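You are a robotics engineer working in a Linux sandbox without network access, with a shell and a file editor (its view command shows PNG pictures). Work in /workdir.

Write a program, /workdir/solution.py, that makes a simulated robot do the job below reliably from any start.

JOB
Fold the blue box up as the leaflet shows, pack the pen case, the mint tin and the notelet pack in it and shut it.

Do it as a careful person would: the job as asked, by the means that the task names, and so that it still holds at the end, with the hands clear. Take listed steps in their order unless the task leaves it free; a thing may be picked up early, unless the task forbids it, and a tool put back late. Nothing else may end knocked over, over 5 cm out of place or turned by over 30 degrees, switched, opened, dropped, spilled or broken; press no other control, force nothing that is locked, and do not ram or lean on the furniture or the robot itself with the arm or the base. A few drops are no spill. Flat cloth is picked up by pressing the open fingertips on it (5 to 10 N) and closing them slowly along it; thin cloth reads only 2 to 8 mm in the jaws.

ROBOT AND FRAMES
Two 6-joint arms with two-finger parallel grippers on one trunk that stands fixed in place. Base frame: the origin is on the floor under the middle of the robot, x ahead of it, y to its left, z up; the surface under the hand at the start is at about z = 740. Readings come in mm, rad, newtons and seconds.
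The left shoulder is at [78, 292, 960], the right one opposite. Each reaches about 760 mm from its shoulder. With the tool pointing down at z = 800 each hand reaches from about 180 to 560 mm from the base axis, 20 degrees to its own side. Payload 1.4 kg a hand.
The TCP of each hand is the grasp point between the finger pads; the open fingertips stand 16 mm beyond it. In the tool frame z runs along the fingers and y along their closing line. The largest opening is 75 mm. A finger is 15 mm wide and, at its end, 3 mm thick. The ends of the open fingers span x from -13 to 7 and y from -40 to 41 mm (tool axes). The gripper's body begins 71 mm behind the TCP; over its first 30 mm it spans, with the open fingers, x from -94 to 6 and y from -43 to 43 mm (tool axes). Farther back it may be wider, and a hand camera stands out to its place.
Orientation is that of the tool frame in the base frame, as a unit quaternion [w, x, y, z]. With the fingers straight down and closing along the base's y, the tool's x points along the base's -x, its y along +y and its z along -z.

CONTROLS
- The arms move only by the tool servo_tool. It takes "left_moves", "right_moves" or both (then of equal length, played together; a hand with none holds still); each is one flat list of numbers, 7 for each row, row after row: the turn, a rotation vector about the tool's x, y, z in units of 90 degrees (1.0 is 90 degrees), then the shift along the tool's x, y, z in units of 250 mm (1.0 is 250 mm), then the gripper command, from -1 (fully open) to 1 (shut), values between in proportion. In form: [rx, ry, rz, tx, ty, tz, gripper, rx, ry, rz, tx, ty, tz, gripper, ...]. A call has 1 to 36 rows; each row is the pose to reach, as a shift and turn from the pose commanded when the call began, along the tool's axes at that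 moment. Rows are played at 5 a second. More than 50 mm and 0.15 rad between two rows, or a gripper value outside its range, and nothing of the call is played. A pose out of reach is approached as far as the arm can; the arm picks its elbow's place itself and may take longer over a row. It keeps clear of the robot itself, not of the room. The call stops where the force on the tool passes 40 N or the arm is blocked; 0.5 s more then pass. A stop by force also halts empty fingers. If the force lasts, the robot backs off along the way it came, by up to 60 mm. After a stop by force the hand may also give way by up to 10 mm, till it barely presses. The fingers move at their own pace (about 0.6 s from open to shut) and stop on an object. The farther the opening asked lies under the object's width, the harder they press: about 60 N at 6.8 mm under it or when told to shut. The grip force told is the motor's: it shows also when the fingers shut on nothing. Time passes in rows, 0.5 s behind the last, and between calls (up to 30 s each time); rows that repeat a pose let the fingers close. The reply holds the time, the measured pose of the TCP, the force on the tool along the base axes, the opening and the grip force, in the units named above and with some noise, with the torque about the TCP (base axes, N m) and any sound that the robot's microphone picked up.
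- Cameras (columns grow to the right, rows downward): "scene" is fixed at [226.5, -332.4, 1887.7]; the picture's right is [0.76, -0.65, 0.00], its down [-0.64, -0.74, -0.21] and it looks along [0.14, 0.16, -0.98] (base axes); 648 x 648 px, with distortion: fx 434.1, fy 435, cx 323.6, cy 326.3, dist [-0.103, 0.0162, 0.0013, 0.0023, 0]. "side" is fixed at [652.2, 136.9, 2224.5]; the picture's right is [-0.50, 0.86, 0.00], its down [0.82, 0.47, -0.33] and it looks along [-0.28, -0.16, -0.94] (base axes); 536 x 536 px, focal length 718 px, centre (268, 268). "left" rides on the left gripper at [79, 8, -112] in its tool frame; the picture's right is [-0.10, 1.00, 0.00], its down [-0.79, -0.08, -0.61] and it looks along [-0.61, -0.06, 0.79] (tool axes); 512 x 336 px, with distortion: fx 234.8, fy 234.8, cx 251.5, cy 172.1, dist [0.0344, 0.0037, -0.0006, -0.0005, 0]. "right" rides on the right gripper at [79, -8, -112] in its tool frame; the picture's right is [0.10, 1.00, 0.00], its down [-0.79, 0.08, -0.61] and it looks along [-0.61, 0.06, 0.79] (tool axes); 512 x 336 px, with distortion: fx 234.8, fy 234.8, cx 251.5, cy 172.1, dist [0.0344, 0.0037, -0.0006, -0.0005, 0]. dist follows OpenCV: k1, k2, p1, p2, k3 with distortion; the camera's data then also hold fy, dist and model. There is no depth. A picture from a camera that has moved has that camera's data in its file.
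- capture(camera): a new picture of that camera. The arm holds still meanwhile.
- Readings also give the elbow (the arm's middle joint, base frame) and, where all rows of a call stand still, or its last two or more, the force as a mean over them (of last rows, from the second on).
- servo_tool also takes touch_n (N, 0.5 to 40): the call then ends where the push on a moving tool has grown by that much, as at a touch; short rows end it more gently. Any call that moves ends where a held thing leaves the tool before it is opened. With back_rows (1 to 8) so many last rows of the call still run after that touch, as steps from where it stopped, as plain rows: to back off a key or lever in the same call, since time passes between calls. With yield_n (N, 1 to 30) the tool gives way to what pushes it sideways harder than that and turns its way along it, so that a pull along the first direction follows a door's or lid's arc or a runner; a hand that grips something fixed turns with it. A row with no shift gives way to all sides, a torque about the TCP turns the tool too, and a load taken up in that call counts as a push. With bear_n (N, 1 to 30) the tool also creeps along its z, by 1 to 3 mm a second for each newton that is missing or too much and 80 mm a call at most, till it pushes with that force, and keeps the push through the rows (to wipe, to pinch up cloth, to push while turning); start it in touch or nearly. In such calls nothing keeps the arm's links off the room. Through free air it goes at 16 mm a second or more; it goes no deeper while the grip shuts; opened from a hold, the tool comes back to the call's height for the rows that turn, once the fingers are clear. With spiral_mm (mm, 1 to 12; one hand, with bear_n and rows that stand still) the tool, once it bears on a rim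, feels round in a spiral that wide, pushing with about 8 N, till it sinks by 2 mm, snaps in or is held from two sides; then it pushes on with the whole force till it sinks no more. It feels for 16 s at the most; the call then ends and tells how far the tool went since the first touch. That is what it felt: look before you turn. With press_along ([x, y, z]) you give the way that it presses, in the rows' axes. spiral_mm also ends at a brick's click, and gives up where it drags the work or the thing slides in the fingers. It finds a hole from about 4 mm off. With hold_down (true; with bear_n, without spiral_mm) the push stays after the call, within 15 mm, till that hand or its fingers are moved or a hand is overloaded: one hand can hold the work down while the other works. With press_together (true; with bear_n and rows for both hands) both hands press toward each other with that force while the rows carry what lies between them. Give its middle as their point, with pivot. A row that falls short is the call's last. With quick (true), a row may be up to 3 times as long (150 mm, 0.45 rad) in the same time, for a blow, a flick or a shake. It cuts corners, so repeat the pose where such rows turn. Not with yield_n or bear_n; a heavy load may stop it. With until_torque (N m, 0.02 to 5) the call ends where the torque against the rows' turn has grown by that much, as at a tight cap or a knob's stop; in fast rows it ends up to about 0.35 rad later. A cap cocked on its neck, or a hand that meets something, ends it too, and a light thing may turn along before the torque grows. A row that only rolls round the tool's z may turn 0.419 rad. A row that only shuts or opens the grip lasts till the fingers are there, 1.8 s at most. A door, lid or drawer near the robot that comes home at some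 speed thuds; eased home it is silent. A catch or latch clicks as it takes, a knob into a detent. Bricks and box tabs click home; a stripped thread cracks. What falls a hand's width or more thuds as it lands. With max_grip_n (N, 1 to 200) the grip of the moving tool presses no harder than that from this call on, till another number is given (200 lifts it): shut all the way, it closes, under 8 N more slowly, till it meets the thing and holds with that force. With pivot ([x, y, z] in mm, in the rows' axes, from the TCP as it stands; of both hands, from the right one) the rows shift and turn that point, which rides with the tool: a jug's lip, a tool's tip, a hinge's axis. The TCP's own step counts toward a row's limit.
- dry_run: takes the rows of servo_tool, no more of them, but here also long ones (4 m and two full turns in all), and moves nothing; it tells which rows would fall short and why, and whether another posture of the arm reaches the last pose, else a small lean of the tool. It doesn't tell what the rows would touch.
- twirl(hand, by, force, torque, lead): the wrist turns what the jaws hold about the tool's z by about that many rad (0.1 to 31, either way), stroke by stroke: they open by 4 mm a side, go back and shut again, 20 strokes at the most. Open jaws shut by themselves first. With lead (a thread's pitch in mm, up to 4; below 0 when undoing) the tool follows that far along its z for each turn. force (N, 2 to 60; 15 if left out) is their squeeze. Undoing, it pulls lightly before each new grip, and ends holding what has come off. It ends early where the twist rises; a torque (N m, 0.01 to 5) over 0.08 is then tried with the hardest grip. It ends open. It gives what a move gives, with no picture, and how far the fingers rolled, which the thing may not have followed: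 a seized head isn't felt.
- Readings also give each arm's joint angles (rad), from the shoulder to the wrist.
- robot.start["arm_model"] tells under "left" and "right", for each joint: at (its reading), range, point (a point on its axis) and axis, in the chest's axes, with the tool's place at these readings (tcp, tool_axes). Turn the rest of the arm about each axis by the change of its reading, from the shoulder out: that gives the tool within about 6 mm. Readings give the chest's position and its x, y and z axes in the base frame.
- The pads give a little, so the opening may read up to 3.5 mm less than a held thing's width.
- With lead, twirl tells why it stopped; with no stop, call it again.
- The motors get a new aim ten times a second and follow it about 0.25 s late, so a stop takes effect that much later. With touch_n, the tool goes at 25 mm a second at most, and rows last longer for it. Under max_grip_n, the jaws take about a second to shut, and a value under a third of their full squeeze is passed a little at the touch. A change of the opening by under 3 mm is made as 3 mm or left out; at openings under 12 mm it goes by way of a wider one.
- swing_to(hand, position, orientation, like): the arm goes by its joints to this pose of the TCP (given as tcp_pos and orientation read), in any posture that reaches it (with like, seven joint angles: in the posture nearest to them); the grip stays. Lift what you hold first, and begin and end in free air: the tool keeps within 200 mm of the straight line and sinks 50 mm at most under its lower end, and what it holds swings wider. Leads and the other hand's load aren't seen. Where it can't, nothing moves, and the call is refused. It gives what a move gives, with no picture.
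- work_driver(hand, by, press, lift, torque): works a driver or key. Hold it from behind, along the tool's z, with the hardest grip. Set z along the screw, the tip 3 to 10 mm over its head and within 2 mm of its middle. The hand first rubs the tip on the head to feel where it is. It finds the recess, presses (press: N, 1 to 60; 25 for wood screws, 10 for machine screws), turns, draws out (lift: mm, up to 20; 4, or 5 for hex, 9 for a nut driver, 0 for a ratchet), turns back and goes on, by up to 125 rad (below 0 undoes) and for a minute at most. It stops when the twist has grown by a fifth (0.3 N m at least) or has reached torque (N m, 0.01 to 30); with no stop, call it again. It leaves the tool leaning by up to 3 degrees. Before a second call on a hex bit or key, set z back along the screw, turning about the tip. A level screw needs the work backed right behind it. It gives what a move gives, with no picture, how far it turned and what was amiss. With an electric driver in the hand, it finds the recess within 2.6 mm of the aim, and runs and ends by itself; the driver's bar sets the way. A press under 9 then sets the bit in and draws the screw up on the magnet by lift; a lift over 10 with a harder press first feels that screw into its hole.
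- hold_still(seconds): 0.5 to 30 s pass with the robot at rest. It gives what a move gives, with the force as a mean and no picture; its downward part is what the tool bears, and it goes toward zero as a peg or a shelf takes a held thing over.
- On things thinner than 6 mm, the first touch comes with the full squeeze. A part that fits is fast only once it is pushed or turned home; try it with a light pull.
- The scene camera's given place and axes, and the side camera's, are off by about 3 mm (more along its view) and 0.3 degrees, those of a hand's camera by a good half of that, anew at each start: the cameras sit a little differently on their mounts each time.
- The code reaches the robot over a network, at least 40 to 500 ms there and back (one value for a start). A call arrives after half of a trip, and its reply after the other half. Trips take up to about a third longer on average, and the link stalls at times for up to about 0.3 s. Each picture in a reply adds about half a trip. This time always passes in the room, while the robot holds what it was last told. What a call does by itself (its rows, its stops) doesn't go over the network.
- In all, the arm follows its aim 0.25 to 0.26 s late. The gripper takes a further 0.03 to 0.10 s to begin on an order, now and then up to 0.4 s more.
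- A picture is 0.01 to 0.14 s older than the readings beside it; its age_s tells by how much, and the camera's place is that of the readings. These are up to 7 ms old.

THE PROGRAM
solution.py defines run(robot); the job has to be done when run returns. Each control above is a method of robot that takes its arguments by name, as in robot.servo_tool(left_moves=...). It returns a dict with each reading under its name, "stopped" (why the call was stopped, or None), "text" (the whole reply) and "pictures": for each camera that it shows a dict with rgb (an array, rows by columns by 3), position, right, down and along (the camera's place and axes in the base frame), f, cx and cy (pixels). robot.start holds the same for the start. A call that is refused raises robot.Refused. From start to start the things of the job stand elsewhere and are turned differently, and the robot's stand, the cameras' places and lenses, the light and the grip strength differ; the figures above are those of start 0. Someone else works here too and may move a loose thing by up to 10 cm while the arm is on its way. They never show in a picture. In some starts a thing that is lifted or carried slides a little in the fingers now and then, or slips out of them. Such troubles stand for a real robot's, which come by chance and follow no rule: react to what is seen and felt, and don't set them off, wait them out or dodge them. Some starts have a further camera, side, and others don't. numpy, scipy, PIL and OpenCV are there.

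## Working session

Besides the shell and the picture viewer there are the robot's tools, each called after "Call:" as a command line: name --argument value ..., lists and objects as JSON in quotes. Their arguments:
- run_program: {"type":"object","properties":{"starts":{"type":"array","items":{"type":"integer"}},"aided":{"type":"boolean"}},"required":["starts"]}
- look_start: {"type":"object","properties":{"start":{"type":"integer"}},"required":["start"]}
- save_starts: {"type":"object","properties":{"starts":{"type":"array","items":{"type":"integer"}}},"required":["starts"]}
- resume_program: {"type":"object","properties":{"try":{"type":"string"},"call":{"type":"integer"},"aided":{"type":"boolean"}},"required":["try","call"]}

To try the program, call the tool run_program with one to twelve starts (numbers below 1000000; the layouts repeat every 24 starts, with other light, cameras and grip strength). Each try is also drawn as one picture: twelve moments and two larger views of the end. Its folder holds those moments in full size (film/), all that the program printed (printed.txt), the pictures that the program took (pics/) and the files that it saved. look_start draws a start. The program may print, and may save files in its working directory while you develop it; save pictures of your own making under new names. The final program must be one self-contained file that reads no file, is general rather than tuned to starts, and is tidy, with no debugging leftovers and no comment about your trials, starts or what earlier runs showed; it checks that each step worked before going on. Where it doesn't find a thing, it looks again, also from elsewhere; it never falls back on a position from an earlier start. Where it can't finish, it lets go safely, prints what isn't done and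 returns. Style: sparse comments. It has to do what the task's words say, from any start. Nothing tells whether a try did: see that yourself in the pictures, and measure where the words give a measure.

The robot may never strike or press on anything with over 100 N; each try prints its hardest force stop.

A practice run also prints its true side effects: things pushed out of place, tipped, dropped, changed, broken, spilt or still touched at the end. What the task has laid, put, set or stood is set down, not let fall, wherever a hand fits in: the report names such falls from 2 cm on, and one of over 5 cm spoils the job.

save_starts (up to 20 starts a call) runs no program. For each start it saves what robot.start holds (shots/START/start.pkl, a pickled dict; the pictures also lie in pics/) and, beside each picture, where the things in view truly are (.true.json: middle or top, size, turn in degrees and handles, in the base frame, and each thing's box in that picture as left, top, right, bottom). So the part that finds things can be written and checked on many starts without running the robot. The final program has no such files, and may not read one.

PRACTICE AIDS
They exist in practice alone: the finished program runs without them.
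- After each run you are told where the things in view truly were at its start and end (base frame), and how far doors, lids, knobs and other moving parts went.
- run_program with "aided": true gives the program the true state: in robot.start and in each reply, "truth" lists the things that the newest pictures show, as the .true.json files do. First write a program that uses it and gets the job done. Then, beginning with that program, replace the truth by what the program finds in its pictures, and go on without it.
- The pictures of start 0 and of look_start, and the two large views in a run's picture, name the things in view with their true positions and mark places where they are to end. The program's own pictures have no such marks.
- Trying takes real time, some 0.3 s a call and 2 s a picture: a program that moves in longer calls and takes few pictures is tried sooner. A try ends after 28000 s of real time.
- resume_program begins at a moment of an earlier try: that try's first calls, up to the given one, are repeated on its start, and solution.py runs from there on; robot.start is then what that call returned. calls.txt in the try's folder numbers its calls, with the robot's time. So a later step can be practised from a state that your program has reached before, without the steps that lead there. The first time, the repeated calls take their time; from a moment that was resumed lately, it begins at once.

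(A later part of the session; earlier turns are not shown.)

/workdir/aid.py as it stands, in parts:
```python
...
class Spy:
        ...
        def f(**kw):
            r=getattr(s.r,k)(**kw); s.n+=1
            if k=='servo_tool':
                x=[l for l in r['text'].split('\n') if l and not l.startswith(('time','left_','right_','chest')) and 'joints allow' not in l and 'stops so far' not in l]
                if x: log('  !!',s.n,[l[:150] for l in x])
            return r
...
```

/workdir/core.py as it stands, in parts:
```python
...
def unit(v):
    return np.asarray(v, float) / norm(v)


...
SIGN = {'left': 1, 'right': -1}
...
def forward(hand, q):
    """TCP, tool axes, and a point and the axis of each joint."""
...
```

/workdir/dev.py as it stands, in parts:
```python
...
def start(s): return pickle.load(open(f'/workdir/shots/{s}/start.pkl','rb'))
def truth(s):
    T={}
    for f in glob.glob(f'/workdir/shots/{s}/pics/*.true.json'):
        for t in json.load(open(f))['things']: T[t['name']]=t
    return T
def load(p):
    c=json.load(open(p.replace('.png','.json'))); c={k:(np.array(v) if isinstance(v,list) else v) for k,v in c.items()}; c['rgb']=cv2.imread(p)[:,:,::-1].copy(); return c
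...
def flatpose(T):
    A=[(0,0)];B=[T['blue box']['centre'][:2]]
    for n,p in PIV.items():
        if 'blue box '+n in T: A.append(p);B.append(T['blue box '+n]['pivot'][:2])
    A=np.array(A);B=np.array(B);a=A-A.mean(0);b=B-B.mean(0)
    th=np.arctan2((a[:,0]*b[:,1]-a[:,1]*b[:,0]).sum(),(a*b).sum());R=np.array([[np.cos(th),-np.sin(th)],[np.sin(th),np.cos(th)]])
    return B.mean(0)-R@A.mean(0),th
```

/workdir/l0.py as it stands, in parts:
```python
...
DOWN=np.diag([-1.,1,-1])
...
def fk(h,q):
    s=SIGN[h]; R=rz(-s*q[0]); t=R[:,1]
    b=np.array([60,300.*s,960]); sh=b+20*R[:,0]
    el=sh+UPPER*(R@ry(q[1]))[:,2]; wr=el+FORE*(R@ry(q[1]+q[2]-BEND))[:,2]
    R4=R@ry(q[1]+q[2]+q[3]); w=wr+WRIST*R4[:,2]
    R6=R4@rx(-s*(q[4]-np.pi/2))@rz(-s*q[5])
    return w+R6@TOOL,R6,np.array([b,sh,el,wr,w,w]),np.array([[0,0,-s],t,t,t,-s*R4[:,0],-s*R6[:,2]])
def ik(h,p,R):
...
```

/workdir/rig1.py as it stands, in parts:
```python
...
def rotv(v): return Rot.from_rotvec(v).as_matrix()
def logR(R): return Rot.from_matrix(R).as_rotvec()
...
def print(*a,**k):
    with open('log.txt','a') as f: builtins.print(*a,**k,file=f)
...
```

```bash
cd /workdir && for f in flat dev cal cal2 tab mock mos; do echo "#### $f"; cat $f.py; done
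```

```text
#### flat
from l0 import *; from dev import *
from scipy.optimize import least_squares
from scipy.spatial import cKDTree
from scipy.ndimage import map_coordinates
HALF=[(0,-193.3),(36.5,-193.3),(37.5,-196.5),(69.5,-196.5),(70.5,-193.3),(90.5,-193.3),(94,-146.5),(94,-139.6),(96.8,-139.6),(96.8,-88.3),(99.6,-88.3),(99.6,-148.3),(132.5,-148.3),(142.8,-128),(142.8,-88.3),(144.5,-88.3),(144.5,88.3),(142.8,88.3),(142.8,125),(132.5,143.7),(99.6,143.7),(99.6,88.3),(96.5,88.3),(96.5,139.6),(92.1,139.6),(92.1,147),(100,148.5),(108,154),(117,164),(125,177),(132,190),(132,291),(92.1,306),(92.1,312.7),(87,312.7),(75,352.7),(0,352.7)]
SLOT=[(34.5,-87.5),(34.5,-82.5),(72.5,-82.5),(72.5,-87.5),(34.5,-87.5)]
def outline():
    P=[];N=[]
    for poly in(HALF,SLOT):
        for a,b in zip(poly,poly[1:]):
            a=np.array(a);b=np.array(b);L=np.linalg.norm(b-a);n=int(L*2)+1
            for t in (np.arange(n)+.5)/n: P.append(a+(b-a)*t);N.append([(b-a)[1]/L,-(b-a)[0]/L])
    P=np.array(P);N=np.array(N);return np.r_[P,P*[-1,1]],np.r_[N,N*[-1,1]]
OP,ON=outline();TREE=cKDTree(OP)
def edgepts(rgb):
    f=cv2.GaussianBlur(rgb.astype(np.float32),(0,0),0.8)
    b=(f[...,2]-f[...,0])/(f[...,2]+f[...,0]+10)
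    m=(b>0.14).astype(np.uint8)
    cs=[c[:,0] for c in cv2.findContours(m,cv2.RETR_LIST,cv2.CHAIN_APPROX_NONE)[0] if len(c)>20]
    p=np.concatenate(cs).astype(float)
    r=f[...,0];gx=cv2.Sobel(r,-1,1,0);gy=cv2.Sobel(r,-1,0,1)
    S=lambda im,q:map_coordinates(im,[q[...,1],q[...,0]],order=1,mode='nearest')
    n=np.c_[S(gx,p),S(gy,p)];n/=np.linalg.norm(n,axis=1)[:,None]+1e-6
    o=S(r,p+n*3);i=S(r,p-n*3)
    H,W=r.shape
    k=(o>1.9*i)&(o>60)&(S(b,p-n*3)>0.2)&(p[:,0]>3)&(p[:,1]>3)&(p[:,0]<W-4)&(p[:,1]<H-4)
    p=p[k];n=n[k];t=np.arange(-3,3.1,.5);pr=S(r,p[:,None]+n[:,None]*t[:,None]);d=np.clip(np.diff(pr,axis=1),0,None)**2
    return p+n*((d*(t[1:]-.25)).sum(1)/(d.sum(1)+1e-9))[:,None]
def undist(c,p):
    K=np.array([[c['f'],0,c['cx']],[0,c.get('fy',c['f']),c['cy']],[0,0,1]])
    q=cv2.undistortPoints(p.reshape(-1,1,2),K,np.array(c.get('dist',np.zeros(5)),float)).reshape(-1,2);return np.c_[q,np.ones(len(q))]
def fitcam(c,bc,th,off=0):
    p=edgepts(c['rgb'])[::2];q=undist(c,p+off);R0=Rot.from_matrix(np.array([c['right'],c['down'],c['along']]).T).as_matrix();B=rz(th)
    piv=R0@[0,0,137.]
    def pts(x):
        D=rotv(x[3:]/200);R=D@R0;o=c['position']+piv-D@piv+x[:3]
        d=q@R.T@B;ob=(o-np.r_[bc,0])@B
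        t=(741.5-ob[2])/np.minimum(d[:,2],-0.05);return ob+d*t[:,None],d,t,o,R
    def res(x,i=None):
        P,d,t,_,_=pts(x)
        if i is None: i=TREE.query(P[:,:2])[1]
        return (((P[:,:2]-OP[i])*ON[i]).sum(1)-1.4*np.abs((d[:,:2]*ON[i]).sum(1)/d[:,2]))*150/np.maximum(t,150)
    x=np.zeros(6)
    for sc in [10]*4+[4]*4+[1.5]*4+[.6]*3:
        P=pts(x)[0];ds,i=TREE.query(P[:,:2]);k=ds<sc*5+3
        s=least_squares(lambda x:np.r_[res(x,i)[k],x*0.03*sc],x,loss='cauchy',f_scale=sc,max_nfev=4);x=s.x
    r=res(x);sd=np.sqrt(np.diag(np.linalg.inv(s.jac.T@s.jac)))
    fitcam.H=s.jac.T@s.jac;return x,pts(x),r,sd
if __name__=='__main__':
    np.set_printoptions(precision=1,suppress=True,linewidth=200)
    out=[];allp=[]
    for s in(0,13,9):
        bc,th=flatpose(truth(s))
        for h,cmd,r in pickle.load(open(f'runs/004_start{s}/log.pkl','rb'))[1:]:
            try: x,P,res,sd=fitcam(r['pictures'][h],bc,th)
            except Exception as e: print(e);continue
            c=r['pictures'][h];Rc=Rot.from_matrix(np.array([c['right'],c['down'],c['along']]).T).as_matrix()
            st=start(s);c0=st['pictures'][h];m=st['arm_model'][h];p0,R0=fk(h,np.delete(m['at'],2))[:2]
            Rt=Rc@(R0.T@Rot.from_matrix(np.array([c0['right'],c0['down'],c0['along']]).T).as_matrix()).T;pt=c['position']-Rt@R0.T@(c0['position']-p0)
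            r[h+'_tcp_pos']=pt;q=ik(h,pt,Rt)
            if 0: print(h[0],'err',x[:3],np.degrees(x[3:]/200),'med %.2f in %.2f sd %.1f'%(np.median(abs(res)),(abs(res)<1).mean(),sd.max()),'trk',np.array(r[h+'_tcp_pos'])-cmd[0],np.degrees(q-ik(h,*cmd)))
            out.append(dict(x=x,H=fitcam.H,s=s,h=h,q=q,o=P[3],R=P[4],sd=sd,inl=(abs(res)<1).mean(),cmd=cmd,r={k:v for k,v in r.items() if k!='pictures'},cam={k:v for k,v in r['pictures'][h].items() if k!='rgb'}))
            if (abs(res)<1).mean()>.7:
                i=TREE.query(P[0][:,:2])[1];d=P[1];k=P[2]<230
                allp.append((P[0][:,:2]-ON[i]*1.4*np.abs((d[:,:2]*ON[i]).sum(1)/d[:,2])[:,None])[k])
    pickle.dump((out,np.concatenate(allp)),open('cal.pkl','wb'))
#### dev
import pickle, json, glob, numpy as np, cv2
def project(c,P):
    d=np.asarray(P,float)-c['position']
    z=d@np.asarray(c['along']); x=d@np.asarray(c['right'])/z; y=d@np.asarray(c['down'])/z
    if c.get('dist') is not None:
        k1,k2,p1,p2,k3=c['dist']; r=x*x+y*y; g=1+r*(k1+r*(k2+r*k3))
        x,y=x*g+2*p1*x*y+p2*(r+2*x*x), y*g+p1*(r+2*y*y)+2*p2*x*y
    return np.stack([c['f']*x+c['cx'],c.get('fy',c['f'])*y+c['cy']],-1)
def ray(c,p):
    K=np.array([[c['f'],0,c['cx']],[0,c.get('fy',c['f']),c['cy']],[0,0,1]])
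    q=cv2.undistortPoints(np.array(p,float).reshape(-1,1,2),K,np.array(c.get('dist',np.zeros(5)),float)).reshape(2)
    d=q[0]*np.array(c['right'])+q[1]*np.array(c['down'])+np.array(c['along']); return d/np.linalg.norm(d)
def tri(obs):
    A=np.zeros((3,3));b=np.zeros(3)
    for c,p in obs:
        d=ray(c,p);M=np.eye(3)-np.outer(d,d);A+=M;b+=M@c['position']
    return np.linalg.solve(A,b)
def start(s): return pickle.load(open(f'/workdir/shots/{s}/start.pkl','rb'))
def truth(s):
    T={}
    for f in glob.glob(f'/workdir/shots/{s}/pics/*.true.json'):
        for t in json.load(open(f))['things']: T[t['name']]=t
    return T
def load(p):
    c=json.load(open(p.replace('.png','.json'))); c={k:(np.array(v) if isinstance(v,list) else v) for k,v in c.items()}; c['rgb']=cv2.imread(p)[:,:,::-1].copy(); return c
def rect(c,o,u,v,w,h):
    i,j=np.meshgrid(np.arange(w),np.arange(h))
    P=np.asarray(o,float)+i[...,None]*np.asarray(u,float)+j[...,None]*np.asarray(v,float)
    m=project(c,P).astype(np.float32)
    return cv2.remap(c['rgb'],m[...,0],m[...,1],cv2.INTER_CUBIC)
PIV={'back wall':(0,91.6),'front wall':(0,-91.6),'inner wall':(0,-146.5),'left back ear':(-121.2,88.3),'left front ear':(-121.2,-88.3),'left lid wing':(-92.1,226.3),'left side':(-96.5,0),'lid':(0,139.6),'lid flap':(0,312.7),'right back ear':(121.2,88.3),'right front ear':(121.2,-88.3),'right lid wing':(92.1,226.3),'right side':(96.5,0),'wall top':(0,-139.6)}
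def flatpose(T):
    A=[(0,0)];B=[T['blue box']['centre'][:2]]
    for n,p in PIV.items():
        if 'blue box '+n in T: A.append(p);B.append(T['blue box '+n]['pivot'][:2])
    A=np.array(A);B=np.array(B);a=A-A.mean(0);b=B-B.mean(0)
    th=np.arctan2((a[:,0]*b[:,1]-a[:,1]*b[:,0]).sum(),(a*b).sum());R=np.array([[np.cos(th),-np.sin(th)],[np.sin(th),np.cos(th)]])
    return B.mean(0)-R@A.mean(0),th
#### cal
from flat import *
np.set_printoptions(precision=2,suppress=True,linewidth=200)
out,allp=pickle.load(open('cal.pkl','rb'))
def grav(h,q):
    p,R,P,A=fk(h,q)
    ms=[(1.2,(P[1]+P[2])/2,1),(0.9,(P[2]+P[3])/2,2),(0.45,(P[3]+P[4])/2,3),(0.4,P[4]+R[:,2]*10,4),(0.7,P[4]+R[:,2]*75,5)]
    return np.array([sum(np.cross(c-P[j],[0,0,-9.81*m])@A[j] for m,c,k in ms if k>=j)/1000 for j in range(6)])
for s in(0,13,9):
  for h in SIGN:
    O=[o for o in out if o['s']==s and o['h']==h and o['sd'].max()<4 and o['inl']>.4]
    X=np.array([o['x'] for o in O]);print(s,h,len(O),'mean',X.mean(0)[:3],np.degrees(X.mean(0)[3:]/200),'sd',X.std(0)[:3],np.degrees(X.std(0)[3:]/200))
    G=[grav(h,o['q']) for o in O]
    def errs(y):
        E=[]
        for o,g in zip(O,G):
            p0,R0=fk(h,o['q'])[:2];c=o['cam'];Rc=Rot.from_matrix(np.array([c['right'],c['down'],c['along']]).T).as_matrix()
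            p,R=fk(h,o['q']+np.radians(y[:6]+y[12:18]*g+y[18:24]*np.tanh(g/0.1)))[:2]
            R2=R@rotv(np.radians(y[9:12]))@R0.T@Rc;o2=p+R@(R0.T@(c['position']-p0)+y[6:9])
            E.append(np.r_[o2+R2[:,2]*137-o['o']-o['R'][:,2]*137,200*logR(R2@o['R'].T)])
        return np.array(E)
    Ls=[np.linalg.cholesky(np.linalg.inv(np.linalg.inv(o['H'])*0.5+np.eye(6)*.3**2)).T for o in O]
    for name,pr in(('off',[1]*6+[1.5]*3+[.2]*3+[1e-4]*12),('sag',[1]*6+[1.5]*3+[.2]*3+[.2]*6+[.3]*6)):
        f=lambda y:np.r_[np.concatenate([L@e for L,e in zip(Ls,errs(y))]),y/pr]
        y=least_squares(f,np.zeros(24),loss='soft_l1',x_scale=pr,max_nfev=15).x;E=errs(y)
        print('   ',name,'rms',E.std(0),y[:12],y[12:] if name=='sag' else '')
i=TREE.query(allp)[1];r=((allp-OP[i])*ON[i]).sum(1)
k=0
for poly in(HALF,SLOT):
  for a,b in zip(poly,poly[1:]):
    n=int(np.linalg.norm(np.subtract(a,b))*2)+1;j=i%(len(OP)//2);m=(j>=k)&(j<k+n)&(abs(r)<3)
    m1=m&(j<k+n/2);m2=m&(j>=k+n/2);k+=n
    if m1.sum()>3 and m2.sum()>3 and max(abs(np.median(r[m1])),abs(np.median(r[m2])))>.25: print(a,b,np.median(r[m1]).round(1),np.median(r[m2]).round(1),end=' | ')
#### cal2
from flat import *
np.set_printoptions(precision=2,suppress=True,linewidth=200)
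out,allp=pickle.load(open('cal.pkl','rb'))
def grav(h,q):
    p,R,P,A=fk(h,q)
    ms=[(1.2,(P[1]+P[2])/2,1),(0.9,(P[2]+P[3])/2,2),(0.45,(P[3]+P[4])/2,3),(0.4,P[4]+R[:,2]*10,4),(0.7,P[4]+R[:,2]*75,5)]
    return np.array([sum(np.cross(c-P[j],[0,0,-9.81*m])@A[j] for m,c,k in ms if k>=j)/1000 for j in range(6)])
for a,o in zip([None]+out,out):
    p,R=o['cmd'];h=o['h']
    p0,R0=a['cmd'] if a and a['h']==h else (np.array([250,430.*SIGN[h],1000]),DOWN)
    Q=[ik(h,p0+(p-p0)*t,R0@rotv(logR(R0.T@R)*t)) for t in np.linspace(0,1,40)]
    z=Q[0].copy()
    for q in Q: z=np.clip(z,q-.01,q+.01)
    o['dir']=(Q[-1]-z)/.01
for s in(0,13,9):
  for h in SIGN:
    O=[o for o in out if o['s']==s and o['h']==h and o['sd'].max()<4 and o['inl']>.4]
    X=np.array([o['x'] for o in O]);print(s,h,len(O),'mean',X.mean(0)[:3],np.degrees(X.mean(0)[3:]/200),'sd',X.std(0)[:3],np.degrees(X.std(0)[3:]/200))
    G=[grav(h,o['q']) for o in O]
    def errs(y):
        E=[]
        for o,g in zip(O,G):
            p0,R0=fk(h,o['q'])[:2];c=o['cam'];Rc=Rot.from_matrix(np.array([c['right'],c['down'],c['along']]).T).as_matrix()
            p,R=fk(h,o['q']+np.radians(y[:6]+y[12:18]*g+y[18:24]*o['dir']))[:2]
            R2=R@rotv(np.radians(y[9:12]))@R0.T@Rc;o2=p+R@(R0.T@(c['position']-p0)+y[6:9])
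            E.append(np.r_[o2+R2[:,2]*137-o['o']-o['R'][:,2]*137,200*logR(R2@o['R'].T)])
        return np.array(E)
    Ls=[np.linalg.cholesky(np.linalg.inv(np.linalg.inv(o['H'])*0.5+np.eye(6)*.3**2)).T for o in O]
    for name,pr in(('sag',[2]*6+[1.5]*3+[.2]*3+[.2]*6+[.3]*6),):
        f=lambda y:np.r_[np.concatenate([L@e for L,e in zip(Ls,errs(y))]),y/pr]
        y=least_squares(f,np.zeros(24),loss='soft_l1',x_scale=pr,max_nfev=15).x;E=errs(y)
        print('   ',name,'rms',E.std(0),y[:12],y[12:] if name=='sag' else '')
#### tab
from dev import *
ims=[]
for s in range(24):
    d=start(s);best=d['pictures']['scene']
    if 'side' in d['pictures'] and d['pictures']['side']['position'][0]>best['position'][0]: best=d['pictures']['side']
    im=rect(best,[900,600,740],[0,-4,0],[-4,0,0],320,210)[:,:,::-1].copy()
    for x in range(100,900,100): cv2.line(im,(0,(900-x)//4),(320,(900-x)//4),(0,0,255) if x in(300,600) else (0,160,0),1) if x in (200,300,600) else 0
    cv2.line(im,(150,0),(150,210),(0,0,255));cv2.putText(im,str(s),(2,14),0,.55,(0,255,255),2);ims.append(im)
cv2.imwrite('v/a.png',np.vstack([np.hstack(ims[r*4:r*4+4]) for r in range(6)]))
c=start(9)['pictures']['scene']
for p in((20,239),(432,193)):
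    r=ray(c,np.array(p)*648/500);print(c['position']+r*(740-c['position'][2])/r[2])
#### mock
import sys,runpy,os,numpy as np,dev,rig1
from rig1 import fk,ik,rotv,joints,SIGN
class M:
    Refused=RuntimeError
    def __init__(s,n):
        s.start=dev.start(n); s.start['truth']=list(dev.truth(n).values())
        s.p={h:fk(h,joints(s.start,h))[:2] for h in SIGN}; s.w={h:75 for h in SIGN}; s.n=0
    def rep(s):
        r=dict(s.start); r['text']=''; s.n+=1
        for h in SIGN: r[h+'_joint angles']=np.insert(ik(h,*s.p[h]),2,0); r[h+'_tcp_pos']=s.p[h][0]; r[h+'_gripper_width']=s.w[h]
        return r
    def servo_tool(s,**k):
        for h in SIGN:
            if h+'_moves' in k:
                m=np.reshape(k[h+'_moves'],(-1,7)); p,R=s.p[h]; r=m[-1]
                d=np.diff(np.r_[np.zeros((1,7)),m],axis=0); assert np.linalg.norm(d[:,3:6],axis=1).max()<0.2 and len(m)<=36
                s.p[h]=(p+R@r[3:6]*250,R@rotv(r[:3]*np.pi/2)); s.w[h]=(1-r[6])*37.5
        return s.rep()
    def capture(s,camera): return s.start
    def hold_still(s,seconds): return s.rep()
m=M(int(sys.argv[1])); src=os.path.abspath('solution.py'); os.makedirs('/tmp/mock',exist_ok=True); os.chdir('/tmp/mock')
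if os.path.exists('log.txt'): os.remove('log.txt')
runpy.run_path(src)['run'](m); print('mock ok',m.n)
#### mos
import sys,cv2,numpy as np
out,cols,sc=sys.argv[1],int(sys.argv[2]),float(sys.argv[3]); fs=sys.argv[4:]
ims=[cv2.imread(f) for f in fs]
ims=[cv2.resize(i,None,fx=sc,fy=sc,interpolation=cv2.INTER_AREA if sc<1 else cv2.INTER_CUBIC) for i in ims]
H=max(i.shape[0] for i in ims);W=max(i.shape[1] for i in ims)
o=np.zeros((H*((len(ims)+cols-1)//cols),W*cols,3),np.uint8)
for k,i in enumerate(ims):
    cv2.putText(i,fs[k].split('/')[-1][:-4],(3,14),0,0.45,(0,255,255),1)
    o[k//cols*H:k//cols*H+i.shape[0],k%cols*W:k%cols*W+i.shape[1]]=i
cv2.imwrite(out,o)
```

View /workdir/start0/pics/000_scene.png

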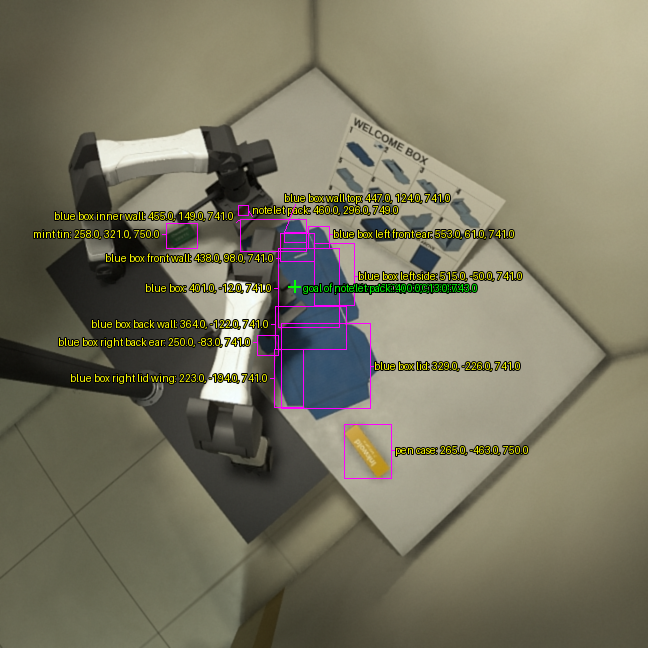

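```bash
cd /workdir && python3 tab.py && python3 - <<'E'
from dev import *
for s in range(24):
    T=truth(s); 
    try: c,th=flatpose(T)
    except Exception as e: c,th=[0,0],0
    d=start(s)
    print(s,np.round(c).astype(int),int(np.degrees(th))%360,'side' in d['pictures'],np.round(d['pictures']['scene']['position']).astype(int),d['pictures']['scene']['rgb'].shape[:2],int(d['pictures']['scene']['f']),[(n[:3],[int(v) for v in t['centre'][:2]],int(t['yaw'])) for n,t in T.items() if not n.startswith('blue')])
E
```

```text
[ 265.77685882 -689.62510567  740.        ]
[259.44665789 486.29978571 740.        ]
0 [401 -12] 161 True [ 226 -332 1888] (648, 648) 434 [('pen', [265, -463], 86), ('min', [258, 321], -10), ('not', [460, 296], -165)]
1 [388  49] 189 True [ 474   75 1884] (648, 648) 547 [('pen', [549, -341], 39), ('min', [608, 300], 78), ('not', [484, 392], 128)]
2 [400  22] 191 True [ 616   86 2211] (648, 648) 730 [('pen', [242, -396], -67), ('min', [248, 429], 47), ('not', [367, 357], -66)]
3 [390  -7] 213 True [ 194 -288 1846] (648, 648) 490 [('pen', [391, -467], 2), ('min', [556, 240], 49), ('not', [567, 367], -87)]
4 [423 -95] 154 True [  19  -13 1489] (648, 648) 372 [('pen', [474, -534], -158), ('min', [572, 274], -122), ('not', [457, 200], 160)]
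5 [517 112] 158 True [ 249  197 1820] (648, 648) 635 [('pen', [464, -366], 134), ('min', [541, 385], 83), ('not', [374, 408], -35)]
6 [394  24] 160 True [ 523 -249 1833] (648, 648) 483 [('pen', [469, -428], -168), ('min', [255, 281], -18), ('not', [546, 353], -132)]
7 [425 -87] 168 True [ 658 -429 2191] (648, 648) 717 [('pen', [434, -548], -135), ('min', [307, 336], 86), ('not', [422, 164], 11)]
8 [351 -58] 169 True [ 638 -100 2193] (648, 648) 667 [('pen', [472, -530], 20), ('min', [452, 183], 99), ('not', [306, 255], -45)]
9 [ 490 -140] 353 True [ 781 -104 1741] (648, 648) 527 [('pen', [364, -404], -27), ('min', [471, 363], 0), ('not', [483, 280], 98)]
10 [ 388 -163] 359 True [  86  277 1847] (648, 648) 552 [('pen', [312, -443], 175), ('min', [451, 451], -70), ('not', [189, 62], -164)]
11 [ 401 -122] 151 True [ 159 -444 2088] (648, 648) 780 [('pen', [530, -421], 157), ('min', [262, 185], -32), ('not', [503, 173], -79)]
12 [480 158] 151 False [ 378  -37 1887] (648, 648) 492 [('pen', [509, -360], -5), ('min', [693, 402], 58), ('not', [437, 451], -62)]
13 [423 -59] 187 True [ 490   36 1873] (648, 648) 533 [('pen', [368, -504], -171), ('min', [483, 285], 78), ('not', [363, 291], 121)]
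14 [409  78] 187 True [ 216   76 1847] (648, 648) 547 [('pen', [553, -381], 26), ('min', [667, 364], 72), ('not', [354, 324], 27)]
15 [481 164] 148 True [ 306   20 1852] (648, 648) 557 [('pen', [481, -278], -156), ('min', [681, 423], 132), ('not', [459, 441], -1)]
16 [ 447 -133] 31 True [ 114 -338 2144] (648, 648) 659 [('pen', [448, -433], 77), ('min', [518, 213], 27), ('not', [564, 364], 61)]
17 [431 209] 199 True [ 212  -42 1784] (648, 648) 594 [('pen', [435, -248], 139), ('min', [533, 453], -69), ('not', [428, 473], 175)]
18 [369 -93] 217 True [  78  208 1823] (648, 648) 630 [('pen', [395, -486], -167), ('min', [533, 162], 63), ('not', [486, 274], -108)]
19 [343 -84] 172 False [ 105  -40 1852] (648, 648) 428 [('pen', [283, -526], 29), ('min', [402, 199], 169), ('not', [232, 238], 29)]
20 [264  14] 178 True [-115 -365 2149] (648, 648) 728 [('pen', [342, -526], -137), ('min', [400, 295], 35), ('not', [258, 317], -81)]
21 [380  84] 164 True [ 162  -83 1825] (648, 648) 537 [('pen', [489, -388], 53), ('min', [587, 263], 92), ('not', [354, 365], 161)]
22 [409 120] 174 True [ 418  322 1783] (648, 648) 538 [('pen', [337, -337], 70), ('min', [261, 372], -102), ('not', [405, 409], -178)]
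23 [441 -51] 168 True [  15  -12 1486] (648, 648) 339 [('pen', [441, -552], -26), ('min', [522, 250], 53), ('not', [296, 157], -139)]
```

View /workdir/v/a.png

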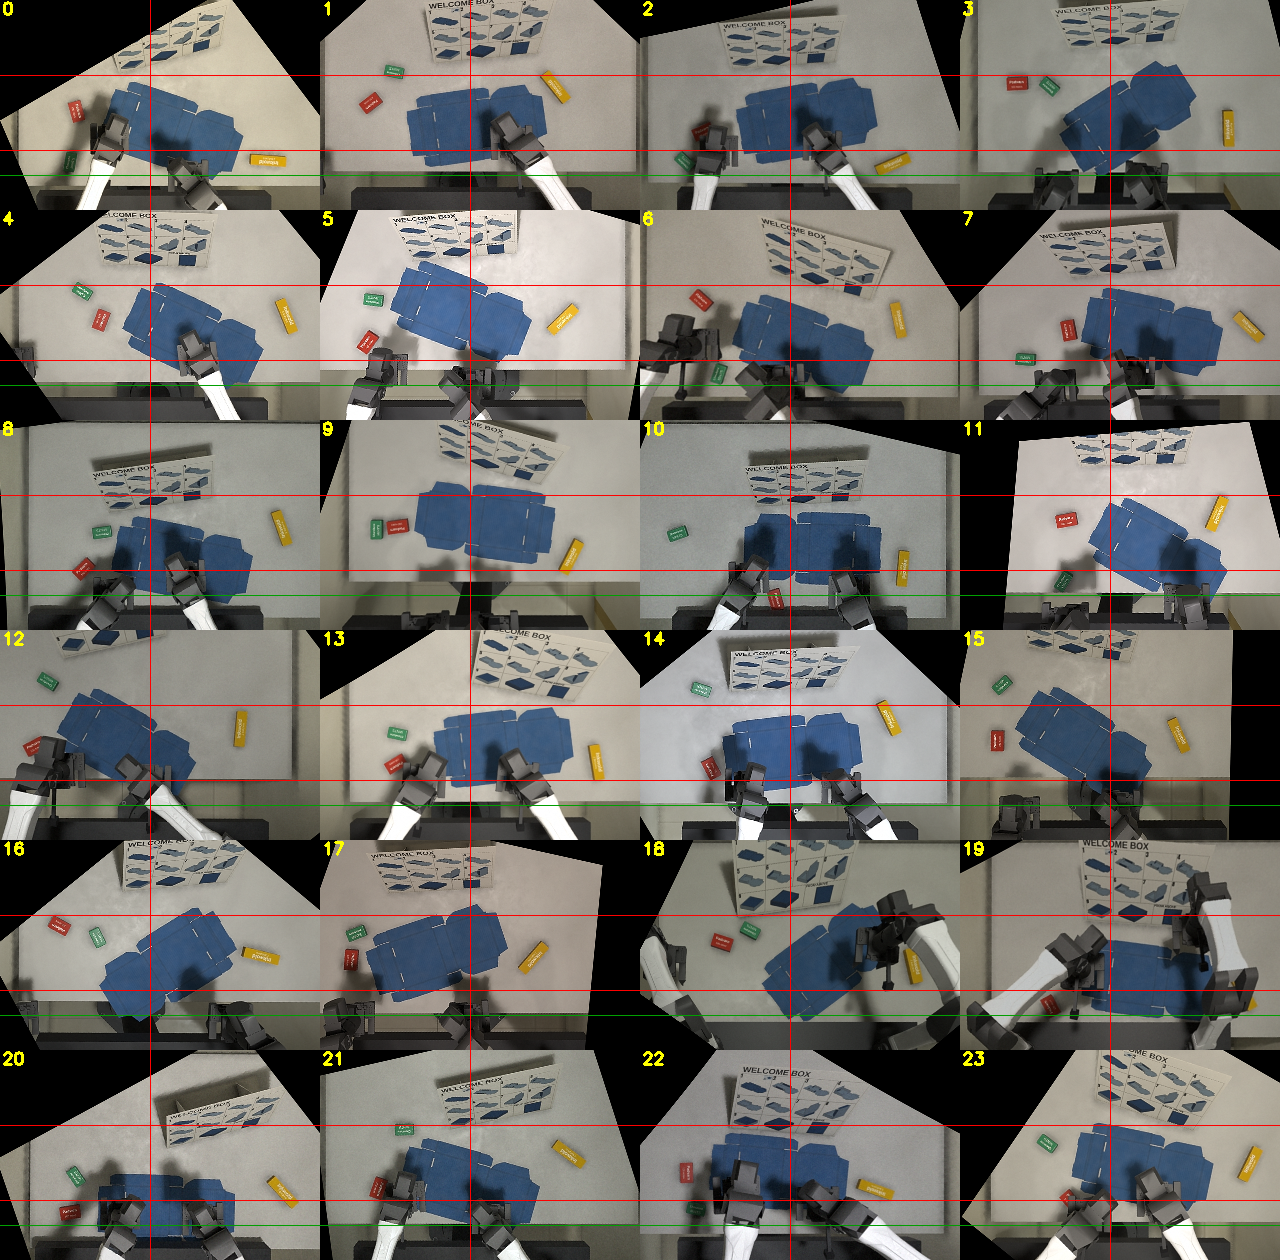

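```bash
cd /workdir && time python3 cal.py | cut -c1-260 && python3 cal2.py | grep sag | cut -c1-300; python3 - <<'E'
from dev import *
print(sorted({(round(truth(s)['blue box']['centre'][2])) for s in range(24)}))
print({tuple(truth(s)[n]['size']) for s in range(24) for n in ('pen case','mint tin','notelet pack')})
print(json.dumps(truth(0)['blue box lid']))
d=start(0); print([k for k in d]); print({k:(v if k!='rgb' else 0) for k,v in d['pictures']['left'].items()})
for s in range(0,24,1):
    d=start(s); print(s,np.round(d['left_tcp_pos']),np.round(d['right_tcp_pos']),d['pictures']['left']['rgb'].shape[:2],round(d['pictures']['left']['f']),np.round(d['chest position']),end=' | ')
E
ls runs/004_start0 runs/004_start0/pics | head -30; cat fing.py | head -30
```

```text
0 left 20 mean [1.2  4.61 0.18] [0.36 0.63 0.61] sd [2.17 1.79 2.6 ] [0.34 0.33 0.3 ]
    off rms [1.56 1.83 1.93 1.07 1.14 0.96] [-0.5   0.71 -0.53  0.61 -0.22  0.14  1.26  0.99 -3.21 -0.25 -0.04 -0.04] 
    sag rms [1.22 1.7  2.   1.04 1.1  0.86] [-0.47  0.08 -0.31  0.81 -0.16  0.14  1.42  1.51 -0.63 -0.11 -0.1  -0.04] [ 0.    0.03 -0.05  0.16  0.06 -0.    0.    0.01 -0.03  0.26  0.14  0.  ]
0 right 19 mean [-1.15  0.16  1.33] [ 0.93 -0.78 -0.35] sd [1.13 1.51 0.89] [0.39 0.3  0.33]
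    off rms [1.15 1.47 0.57 0.68 0.84 0.78] [ 0.12 -0.21  0.88 -1.27  0.1   0.73  0.37 -0.84 -2.08 -0.18 -0.47  0.05] 
    sag rms [0.97 1.44 0.43 0.65 0.51 0.72] [ 0.14 -1.11  0.82 -1.22  0.16  0.71  0.38 -0.7  -0.05 -0.24 -0.43  0.05] [-0.    0.05  0.05  0.04 -0.08  0.   -0.   -0.07  0.06  0.15  0.18  0.  ]
13 left 17 mean [ 2.13  6.12 -2.23] [ 3.6  -0.7  -1.65] sd [2.24 1.36 4.45] [0.69 0.54 0.65]
    off rms [1.94 2.03 1.17 0.91 0.94 0.83] [ 0.16  1.29 -2.04  3.04  2.42 -2.57  0.26 -0.54 -1.69  0.05  0.09  0.06] 
    sag rms [1.17 1.93 1.37 1.02 0.74 0.85] [ 0.14  1.07 -1.99  2.43  2.42 -2.54  0.   -0.13 -0.6   0.05  0.07  0.09] [ 0.   -0.01  0.05  0.25 -0.04 -0.   -0.    0.09 -0.16  0.58  0.04  0.  ]
13 right 20 mean [-2.34 -5.7  -0.79] [ 1.36  1.38 -5.09] sd [2.1  3.43 3.05] [1.4  1.46 0.67]
    off rms [1.29 2.09 1.42 0.82 1.55 0.97] [-0.84  0.39 -0.34  0.97 -0.27  5.16  2.    0.44 -1.97  0.1  -0.21  0.02] 
    sag rms [1.1  1.86 1.51 0.82 1.55 0.94] [-0.84 -0.32 -0.58  0.75 -0.28  5.12  1.59  0.09 -0.17  0.04 -0.2   0.03] [ 0.    0.03  0.14  0.16 -0.15 -0.    0.   -0.03 -0.05  0.34  0.03  0.  ]
9 left 17 mean [-2.23  4.83 -1.93] [ 0.9  -0.18  1.82] sd [1.99 1.83 2.59] [0.65 0.85 0.26]
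    off rms [1.37 1.12 1.74 1.14 0.82 1.36] [ 0.11  0.35 -0.15  0.54  1.48  1.72  3.02 -0.4  -1.5  -0.22 -0.28 -0.02] 
    sag rms [1.51 1.1  1.48 1.07 0.88 1.34] [ 0.08 -0.85  0.41  0.54  1.47  1.69  3.02 -0.65 -0.83 -0.2  -0.3  -0.01] [-0.    0.11 -0.13  0.15 -0.1  -0.    0.   -0.06  0.03  0.04  0.06  0.  ]
9 right 19 mean [ 3.04 -0.22 -2.49] [-1.93  1.61  2.4 ] sd [1.83 2.52 2.13] [0.91 0.93 0.31]
    off rms [2.09 2.56 1.7  0.82 1.75 0.5 ] [ 0.03  1.61 -2.16  2.61  0.68 -2.75 -2.86 -0.04  0.99 -0.16 -0.1  -0.03] 
    sag rms [1.88 2.41 1.46 0.87 1.48 0.48] [ 0.02  2.52 -3.14  2.54  0.69 -2.73 -2.08  0.3   0.59 -0.15 -0.17 -0.05] [-0.   -0.08  0.14  0.21  0.03 -0.   -0.    0.09 -0.09  0.12 -0.03  0.  ]
(36.5, -193.3) (37.5, -196.5) 0.3 0.5 | (37.5, -196.5) (69.5, -196.5) -0.2 -0.3 | (69.5, -196.5) (70.5, -193.3) -0.3 -0.4 | (94, -146.5) (94, -139.6) -0.4 0.1 | (92.1, 139.6) (92.1, 147) 0.5 0.4 | (92.1, 147) (100, 148.5) 0.3 0.1 | (132, 291) (92.1, 306) -0.1 
    sag rms [1.29 1.42 2.25 1.04 1.02 0.9 ] [-0.44  0.38  0.16  0.63 -0.07  0.16  1.59  1.34 -1.63 -0.05 -0.09 -0.04] [ 0.    0.02 -0.18  0.77  0.3   0.   -0.09 -0.08  0.04  0.07 -0.01 -0.07]
    sag rms [0.91 0.9  0.47 0.67 0.65 0.81] [ 0.13 -1.07  1.09 -1.29  0.08  0.72  1.07 -0.66 -1.24 -0.12 -0.39  0.03] [ 0.    0.07 -0.03  0.2   0.11  0.   -0.11 -0.12 -0.14 -0.1  -0.03 -0.06]
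    sag rms [1.06 1.96 1.   0.88 0.49 0.99] [ 0.21  1.79 -3.21  2.63  2.49 -2.53  0.48 -0.42 -2.55  0.04 -0.    0.04] [-0.   -0.02  0.19  0.66  0.07  0.   -0.13 -0.05  0.08 -0.09  0.06 -0.11]
    sag rms [1.26 1.45 1.6  0.82 1.39 0.88] [-0.82  0.29 -0.86  0.64 -0.3   5.13  1.71 -0.34 -2.    0.08 -0.28  0.03] [ 0.    0.    0.16  0.45  0.04 -0.   -0.15 -0.13 -0.17 -0.08  0.01 -0.05]
    sag rms [1.27 0.71 1.48 1.03 0.86 1.21] [ 0.05 -0.19 -0.09  0.43  1.5   1.66  3.43 -0.43 -3.69 -0.14 -0.32  0.01] [-0.    0.08 -0.06  0.05 -0.05  0.   -0.18  0.07  0.1   0.03 -0.07 -0.09]
    sag rms [1.86 1.6  1.43 0.84 1.44 0.76] [ 0.01  2.58 -3.93  2.83  0.61 -2.77 -1.38  1.05  0.43 -0.12 -0.2  -0.05] [ 0.   -0.06  0.22  0.2   0.03 -0.   -0.23  0.01  0.1  -0.02  0.01 -0.15]
[741]
{(140.0, 40.0, 20.0), (80.0, 50.0, 19.0), (75.0, 45.0, 20.0)}
{"name": "blue box lid", "centre": [329.0, -226.0, 741.0], "moves": "turns", "axis": [-0.95, 0.32, 0.0], "pivot": [356.0, -144.0, 741.0], "now": 0.0, "shut_open": [90.0, 0.0], "box": [-27, -9, 41, 144]}
['stopped', 'text', 'time', 'left_tcp_pos', 'left_orientation', 'left_force', 'left_torque', 'left_gripper_width', 'left_gripper_force', 'left_joint angles', 'left_elbow', 'right_tcp_pos', 'right_orientation', 'right_force', 'right_torque', 'right_gripper_width', 'right_gripper_force', 'right_joint angles', 'right_elbow', 'chest position', 'chest axes', 'pictures', 'arm_model']
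{'position': array([ 282.3,  166. , 1063. ]), 'right': array([ 0.1002,  0.9949, -0.0054]), 'down': array([ 0.7884, -0.076 ,  0.6105]), 'along': array([ 0.6069, -0.0655, -0.7921]), 'f': 234.8, 'cx': 251.5, 'cy': 172.1, 'fy': 234.8, 'dist': array([ 0.0344,  0.0037, -0.0006, -0.0005,  0.    ]), 'model': 'radial', 'age_s': 0.094, 'rgb': 0}
0 [361. 157. 951.] [ 258.  -87. 1004.] (336, 512) 235 [  0.   0. 960.] | 1 [ 230.  495. 1023.] [ 316. -105.  976.] (336, 512) 235 [  0.  -0. 960.] | 2 [302. 256. 952.] [324. -78. 952.] (336, 512) 235 [  0.  -0. 960.] | 3 [300. 146. 987.] [ 315. -108.  978.] (336, 512) 235 [  0.  -0. 960.] | 4 [280. 435. 972.] [ 295. -157.  980.] (336, 512) 235 [ -0.   0. 960.] | 5 [309. 244. 952.] [271. -32. 952.] (336, 512) 235 [  0.  -0. 960.] | 6 [360. 220. 951.] [268. -53. 986.] (336, 512) 235 [  0.  -0. 960.] | 7 [ 260.   82. 1002.] [ 292. -162.  976.] (336, 512) 235 [ -0.   0. 960.] | 8 [258.  89. 996.] [ 304. -138.  973.] (336, 512) 235 [  0.   0. 960.] | 9 [ 261.   78. 1017.] [ 252. -103. 1011.] (336, 512) 235 [  0.  -0. 960.] | 10 [315. 114. 992.] [ 276. -188. 1024.] (336, 512) 235 [ -0.   0. 960.] | 11 [ 259.   87. 1016.] [ 310. -244.  994.] (336, 512) 235 [  0.  -0. 960.] | 12 [313. 238. 998.] [272.  -8. 951.] (336, 512) 235 [ -0.  -0. 960.] | 13 [303. 142. 986.] [ 307. -131.  952.] (336, 512) 235 [  0.   0. 960.] | 14 [331. 216. 952.] [321. -92. 951.] (336, 512) 235 [  0.  -0. 960.] | 15 [268. 286. 999.] [270. -32. 952.] (336, 512) 235 [  0.  -0. 960.] | 16 [276. 446. 952.] [ 286. -171.  989.] (336, 512) 235 [ -0.  -0. 960.] | 17 [281. 366. 979.] [273.  -0. 951.] (336, 512) 235 [  0.   0. 960.] | 18 [280. 434. 951.] [ 336. -206.  952.] (336, 512) 235 [  0.   0. 960.] | 19 [262.  75. 986.] [ 379. -261.  950.] (336, 512) 235 [ -0.   0. 960.] | 20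 [310. 124. 974.] [ 307. -132. 1011.] (336, 512) 235 [  0.   0. 960.] | 21 [334. 211. 951.] [267. -52. 952.] (336, 512) 235 [  0.  -0. 960.] | 22 [ 308.  245. 1015.] [273.  -6. 951.] (336, 512) 235 [ -0.  -0. 960.] | 23 [ 267.   52. 1004.] [ 302. -144. 1002.] (336, 512) 235 [  0.  -0. 960.] | runs/004_start0:
calls.txt
film
film.png
log.pkl
pics
printed.txt
solution.py

runs/004_start0/pics:
000_left.json
000_left.png
000_right.json
000_right.png
000_scene.json
000_scene.png
000_side.json
000_side.png
002_scene.json
002_scene.png
004_left.json
004_left.png
007_left.json
007_left.png
009_left.json
009_left.png
012_left.json
012_left.png
014_left.json
014_left.png
from rig1 import *; from dev import *; from builtins import print
import re
t=open('runs/010_start9/log.txt').read().split('outer')[0]
g=Rig.__new__(Rig);g.frame([0,0],0)
ims=[]
st=start(9);c0=st['pictures']['right'];p0,R0=fk('right',np.delete(st['arm_model']['right']['at'],2))[:2]
for v,n,x in zip(t.split('view')[1:],('004','006','009'),([-1,0,0.3],[-1,0,-1],[0,0,-1])):
    a=np.array(re.findall(r'-?\d+\.\d*',v),float);pl=a[:3];pr=a[12:15]
    Rl=g.at([0,0,0],tilt([0,-1],80),x,40)[1];Rr=g.at([0,0,0],tilt([0,1],25),[0,1,0],75)[1]
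    c=load(f'runs/010_start9/pics/{n}_right.png');c['position']=pr+Rr@R0.T@(c0['position']-p0)
    for k in('right','down','along'):c[k]=Rr@R0.T@c0[k]
    S=4
    if n=='004':
        sy=np.sign((c['position']-pl)@Rl[:,1]);im=rect(c,pl+Rl@[-110,24*sy,-90],Rl[:,0]/S,Rl[:,2]/S,140*S,115*S);o=-110
    elif n=='009': im=rect(c,pl+Rl@[-5,-70,-90],Rl[:,1]/S,Rl[:,2]/S,140*S,115*S);o=-70
    else: continue
    im=(255*(im/255.)**.6).astype(np.uint8)[:,:,::-1].copy()
    for k in range(0,140,10): cv2.line(im,(k*S,0),(k*S,460),(0,0,200),1) if (k+o)%20==0 else 0;cv2.putText(im,str(k+o),(k*S-10,12),0,.35,(0,255,255))
    for k in range(10,115,20): cv2.line(im,(0,k*S),(560,k*S),(0,0,200),1);cv2.putText(im,str(k-90),(0,k*S),0,.35,(0,255,255))
    ims.append(im)
cv2.imwrite('v/a.png',np.hstack(ims))
real	0m27.256s
user	0m27.278s
sys	0m0.074s
```

```bash
cd /workdir && cat > cal3.py <<'E'
from flat import *
import core
np.set_printoptions(precision=2,suppress=True,linewidth=220)
out,allp=pickle.load(open('cal.pkl','rb'))
def grav(h,q):
    p,R,P,A=fk(h,q)
    ms=[(1.2,(P[1]+P[2])/2,1),(0.9,(P[2]+P[3])/2,2),(0.45,(P[3]+P[4])/2,3),(0.4,P[4]+R[:,2]*10,4),(0.7,P[4]+R[:,2]*75,5)]
    return np.array([sum(np.cross(c-P[j],[0,0,-9.81*m])@A[j] for m,c,k in ms if k>=j)/1000 for j in range(6)])
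for a,o in zip([None]+out,out):
    p,R=o['cmd'];h=o['h']
    p0,R0=a['cmd'] if a and a['h']==h else (np.array([250,430.*SIGN[h],1000]),DOWN)
    Q=[ik(h,p0+(p-p0)*t,R0@rotv(logR(R0.T@R)*t)) for t in np.linspace(0,1,40)]
    z=Q[0].copy()
    for q in Q: z=np.clip(z,q-.01,q+.01)
    o['dir']=(Q[-1]-z)/.01
D={}
for s in(0,13,9):
  for h in SIGN:
    O=[o for o in out if o['s']==s and o['h']==h and o['sd'].max()<4 and o['inl']>.4]; L=[]
    for o in O:
        p,R,P,A=core.forward(h,o['q']); c=o['cam']; pv=c['position']+137*c['along']
        rot=lambda a,P:np.r_[np.cross(a,pv-P),200*a]*np.pi/180
        tr=lambda a:np.r_[a,0,0,0]
        g=grav(h,o['q']); J={}
        J['off']=[rot(A[j],P[j]) for j in range(6)]
        J['mp']=[tr(R[:,k]) for k in range(3)]; J['mr']=[rot(R[:,k],c['position']) for k in range(3)]
        J['sag']=[rot(A[j],P[j])*g[j] for j in range(1,5)]
        J['play']=[rot(A[j],P[j])*np.tanh(g[j]/.1) for j in range(3,5)]
        J['dir']=[rot(A[j],P[j])*o['dir'][j] for j in range(6)]
        J['bp']=[tr(a) for a in np.eye(3)]; J['br']=[rot(a,P[0]) for a in np.eye(3)[:2]]
        J['len']=[tr(core.unit(P[j+1]-P[j])) for j in(1,2,3)]
        J['gain']=[rot(A[j],P[j])*(o['q'][j]-[.5,.5,1.5,1,1.57,0][j]) for j in range(6)]
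        J['cyc']=[rot(A[j],P[j])*f(o['q'][j]) for j in range(6) for f in(np.sin,np.cos)]
        J['cyc2']=[rot(A[j],P[j])*f(2*o['q'][j]) for j in range(6) for f in(np.sin,np.cos)]
        J['twist']=[rot(a,P[j]) for j in(1,2,3) for d in [core.unit(P[j+1]-P[j])] for a in(d,np.cross(d,A[j]))]
        J['box']=[tr(a) for a in np.eye(3)]+[rot(np.eye(3)[2],[400,0,740])]
        L.append((J,o['x'],np.linalg.cholesky(np.linalg.inv(np.linalg.inv(o['H'])*0.5+np.eye(6)*.5**2)).T))
    D[s,h]=L
base=dict(off=2,mp=1.5,mr=.2,box=.3)
def test(pr,show=False):
    R=[];C=[]
    for k,L in D.items():
        Js=[np.concatenate([np.array(J[n]).T*v for n,v in pr.items()],1) for J,x,W in L]
        def sol(skip):
            A=np.concatenate([W@J for i,(J,(_,x,W)) in enumerate(zip(Js,L)) if i!=skip]);b=np.concatenate([W@x for i,(_,x,W) in enumerate(L) if i!=skip])
            return np.linalg.solve(A.T@A+np.eye(A.shape[1]),A.T@b)
        y=sol(-1); R+=[J@y-l[1] for J,l in zip(Js,L)]; C+=[J@sol(i)-l[1] for i,(J,l) in enumerate(zip(Js,L))]
        if show:
            i=0;t=''
            for n,v in pr.items(): m=len(L[0][0][n]);t+=' %s %s'%(n,y[i:i+m]*v) if n in show else '';i+=m
            print(k,t)
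    return np.std(R,0),np.std(C,0)
if __name__=='__main__':
  print('base',*test(base))
  for n,v in dict(sag=.2,play=.3,dir=.2,bp=3,br=.5,len=2,gain=.5,cyc=.5,cyc2=.3,twist=.3).items(): print(n,*test({**base,n:v}))
  print(*test({**base,**dict(sag=.2,play=.3,dir=.2,bp=3,br=.5,len=2,gain=.5,twist=.3)},('mp','bp','br','len','gain','dir')))
E
python3 cal3.py
```

```text
base [1.42 1.57 1.46 0.89 1.21 0.94] [1.59 1.85 1.58 0.98 1.27 1.  ]
sag [1.32 1.5  1.4  0.83 1.1  0.92] [1.49 1.78 1.58 0.94 1.15 0.97]
play [1.26 1.51 1.5  0.84 1.12 0.93] [1.4  1.78 1.63 0.94 1.18 0.98]
dir [1.29 1.14 1.4  0.89 1.13 0.95] [1.49 1.42 1.58 1.02 1.19 1.01]
bp [1.3  1.29 1.38 0.87 1.18 0.95] [1.48 1.52 1.53 0.95 1.23 1.  ]
br [1.34 1.34 1.24 0.81 1.22 0.81] [1.52 1.55 1.34 0.88 1.28 0.85]
len [1.28 1.46 1.35 0.88 1.17 0.94] [1.47 1.75 1.5  0.96 1.22 0.99]
gain [1.17 1.18 1.39 0.85 1.06 0.99] [1.34 1.39 1.57 0.98 1.13 1.09]
cyc [1.14 1.17 1.36 0.86 1.04 0.97] [1.36 1.41 1.6  1.01 1.13 1.1 ]
cyc2 [1.13 1.16 1.33 0.87 1.06 0.97] [1.41 1.45 1.63 1.05 1.16 1.11]
twist [1.44 1.47 1.45 0.91 1.19 0.9 ] [1.66 1.86 1.57 1.04 1.25 0.98]
(0, 'left')  mp [ 1.41  1.55 -0.22] dir [-0.09 -0.    0.01 -0.02  0.   -0.04] bp [ 2.79 -0.64 -0.9 ] br [ 0.31 -0.67] len [ 0.96 -2.32 -1.71] gain [ 0.15  0.21  0.17 -0.28 -0.18 -0.03]
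(0, 'right')  mp [ 0.5  -1.02  0.03] dir [-0.12 -0.08 -0.1  -0.1  -0.03 -0.03] bp [ 0.22  0.81 -1.75] br [ 0.04 -0.55] len [-1.59 -0.27 -1.17] gain [ 0.28  0.27  0.04 -0.24 -0.21 -0.06]
(13, 'left')  mp [ 0.83 -0.28 -2.08] dir [-0.1  -0.02  0.01 -0.   -0.   -0.  ] bp [ 5.25 -1.44  0.41] br [ 0.15 -0.81] len [-0.05  1.72 -0.94] gain [-0.09 -0.05 -0.09 -0.13 -0.02 -0.03]
(13, 'right')  mp [ 0.8  -0.08 -2.31] dir [-0.12 -0.03 -0.02  0.01 -0.03 -0.09] bp [ 1.74 -2.39 -2.34] br [ 0.1  -0.92] len [-0.57  0.05 -0.9 ] gain [-0.1   0.21  0.04 -0.06 -0.13  0.01]
(9, 'left')  mp [ 2.97 -0.13 -2.38] dir [-0.14 -0.04 -0.02 -0.01 -0.04 -0.03] bp [ 0.85  0.57 -0.79] br [ 0.16 -1.13] len [-0.12  0.22 -0.25] gain [ 0.31  0.08 -0.12 -0.24  0.01 -0.07]
(9, 'right')  mp [-0.39  0.94  1.02] dir [-0.12 -0.04  0.03 -0.02 -0.06 -0.07] bp [ 6.6   4.49 -0.59] br [ 0.18 -0.8 ] len [-0.06 -0.42  0.11] gain [-0.17 -0.23  0.12  0.08 -0.24  0.05]
[0.97 0.81 1.03 0.59 1.01 0.71] [1.18 1.04 1.18 0.68 1.1  0.8 ]
```

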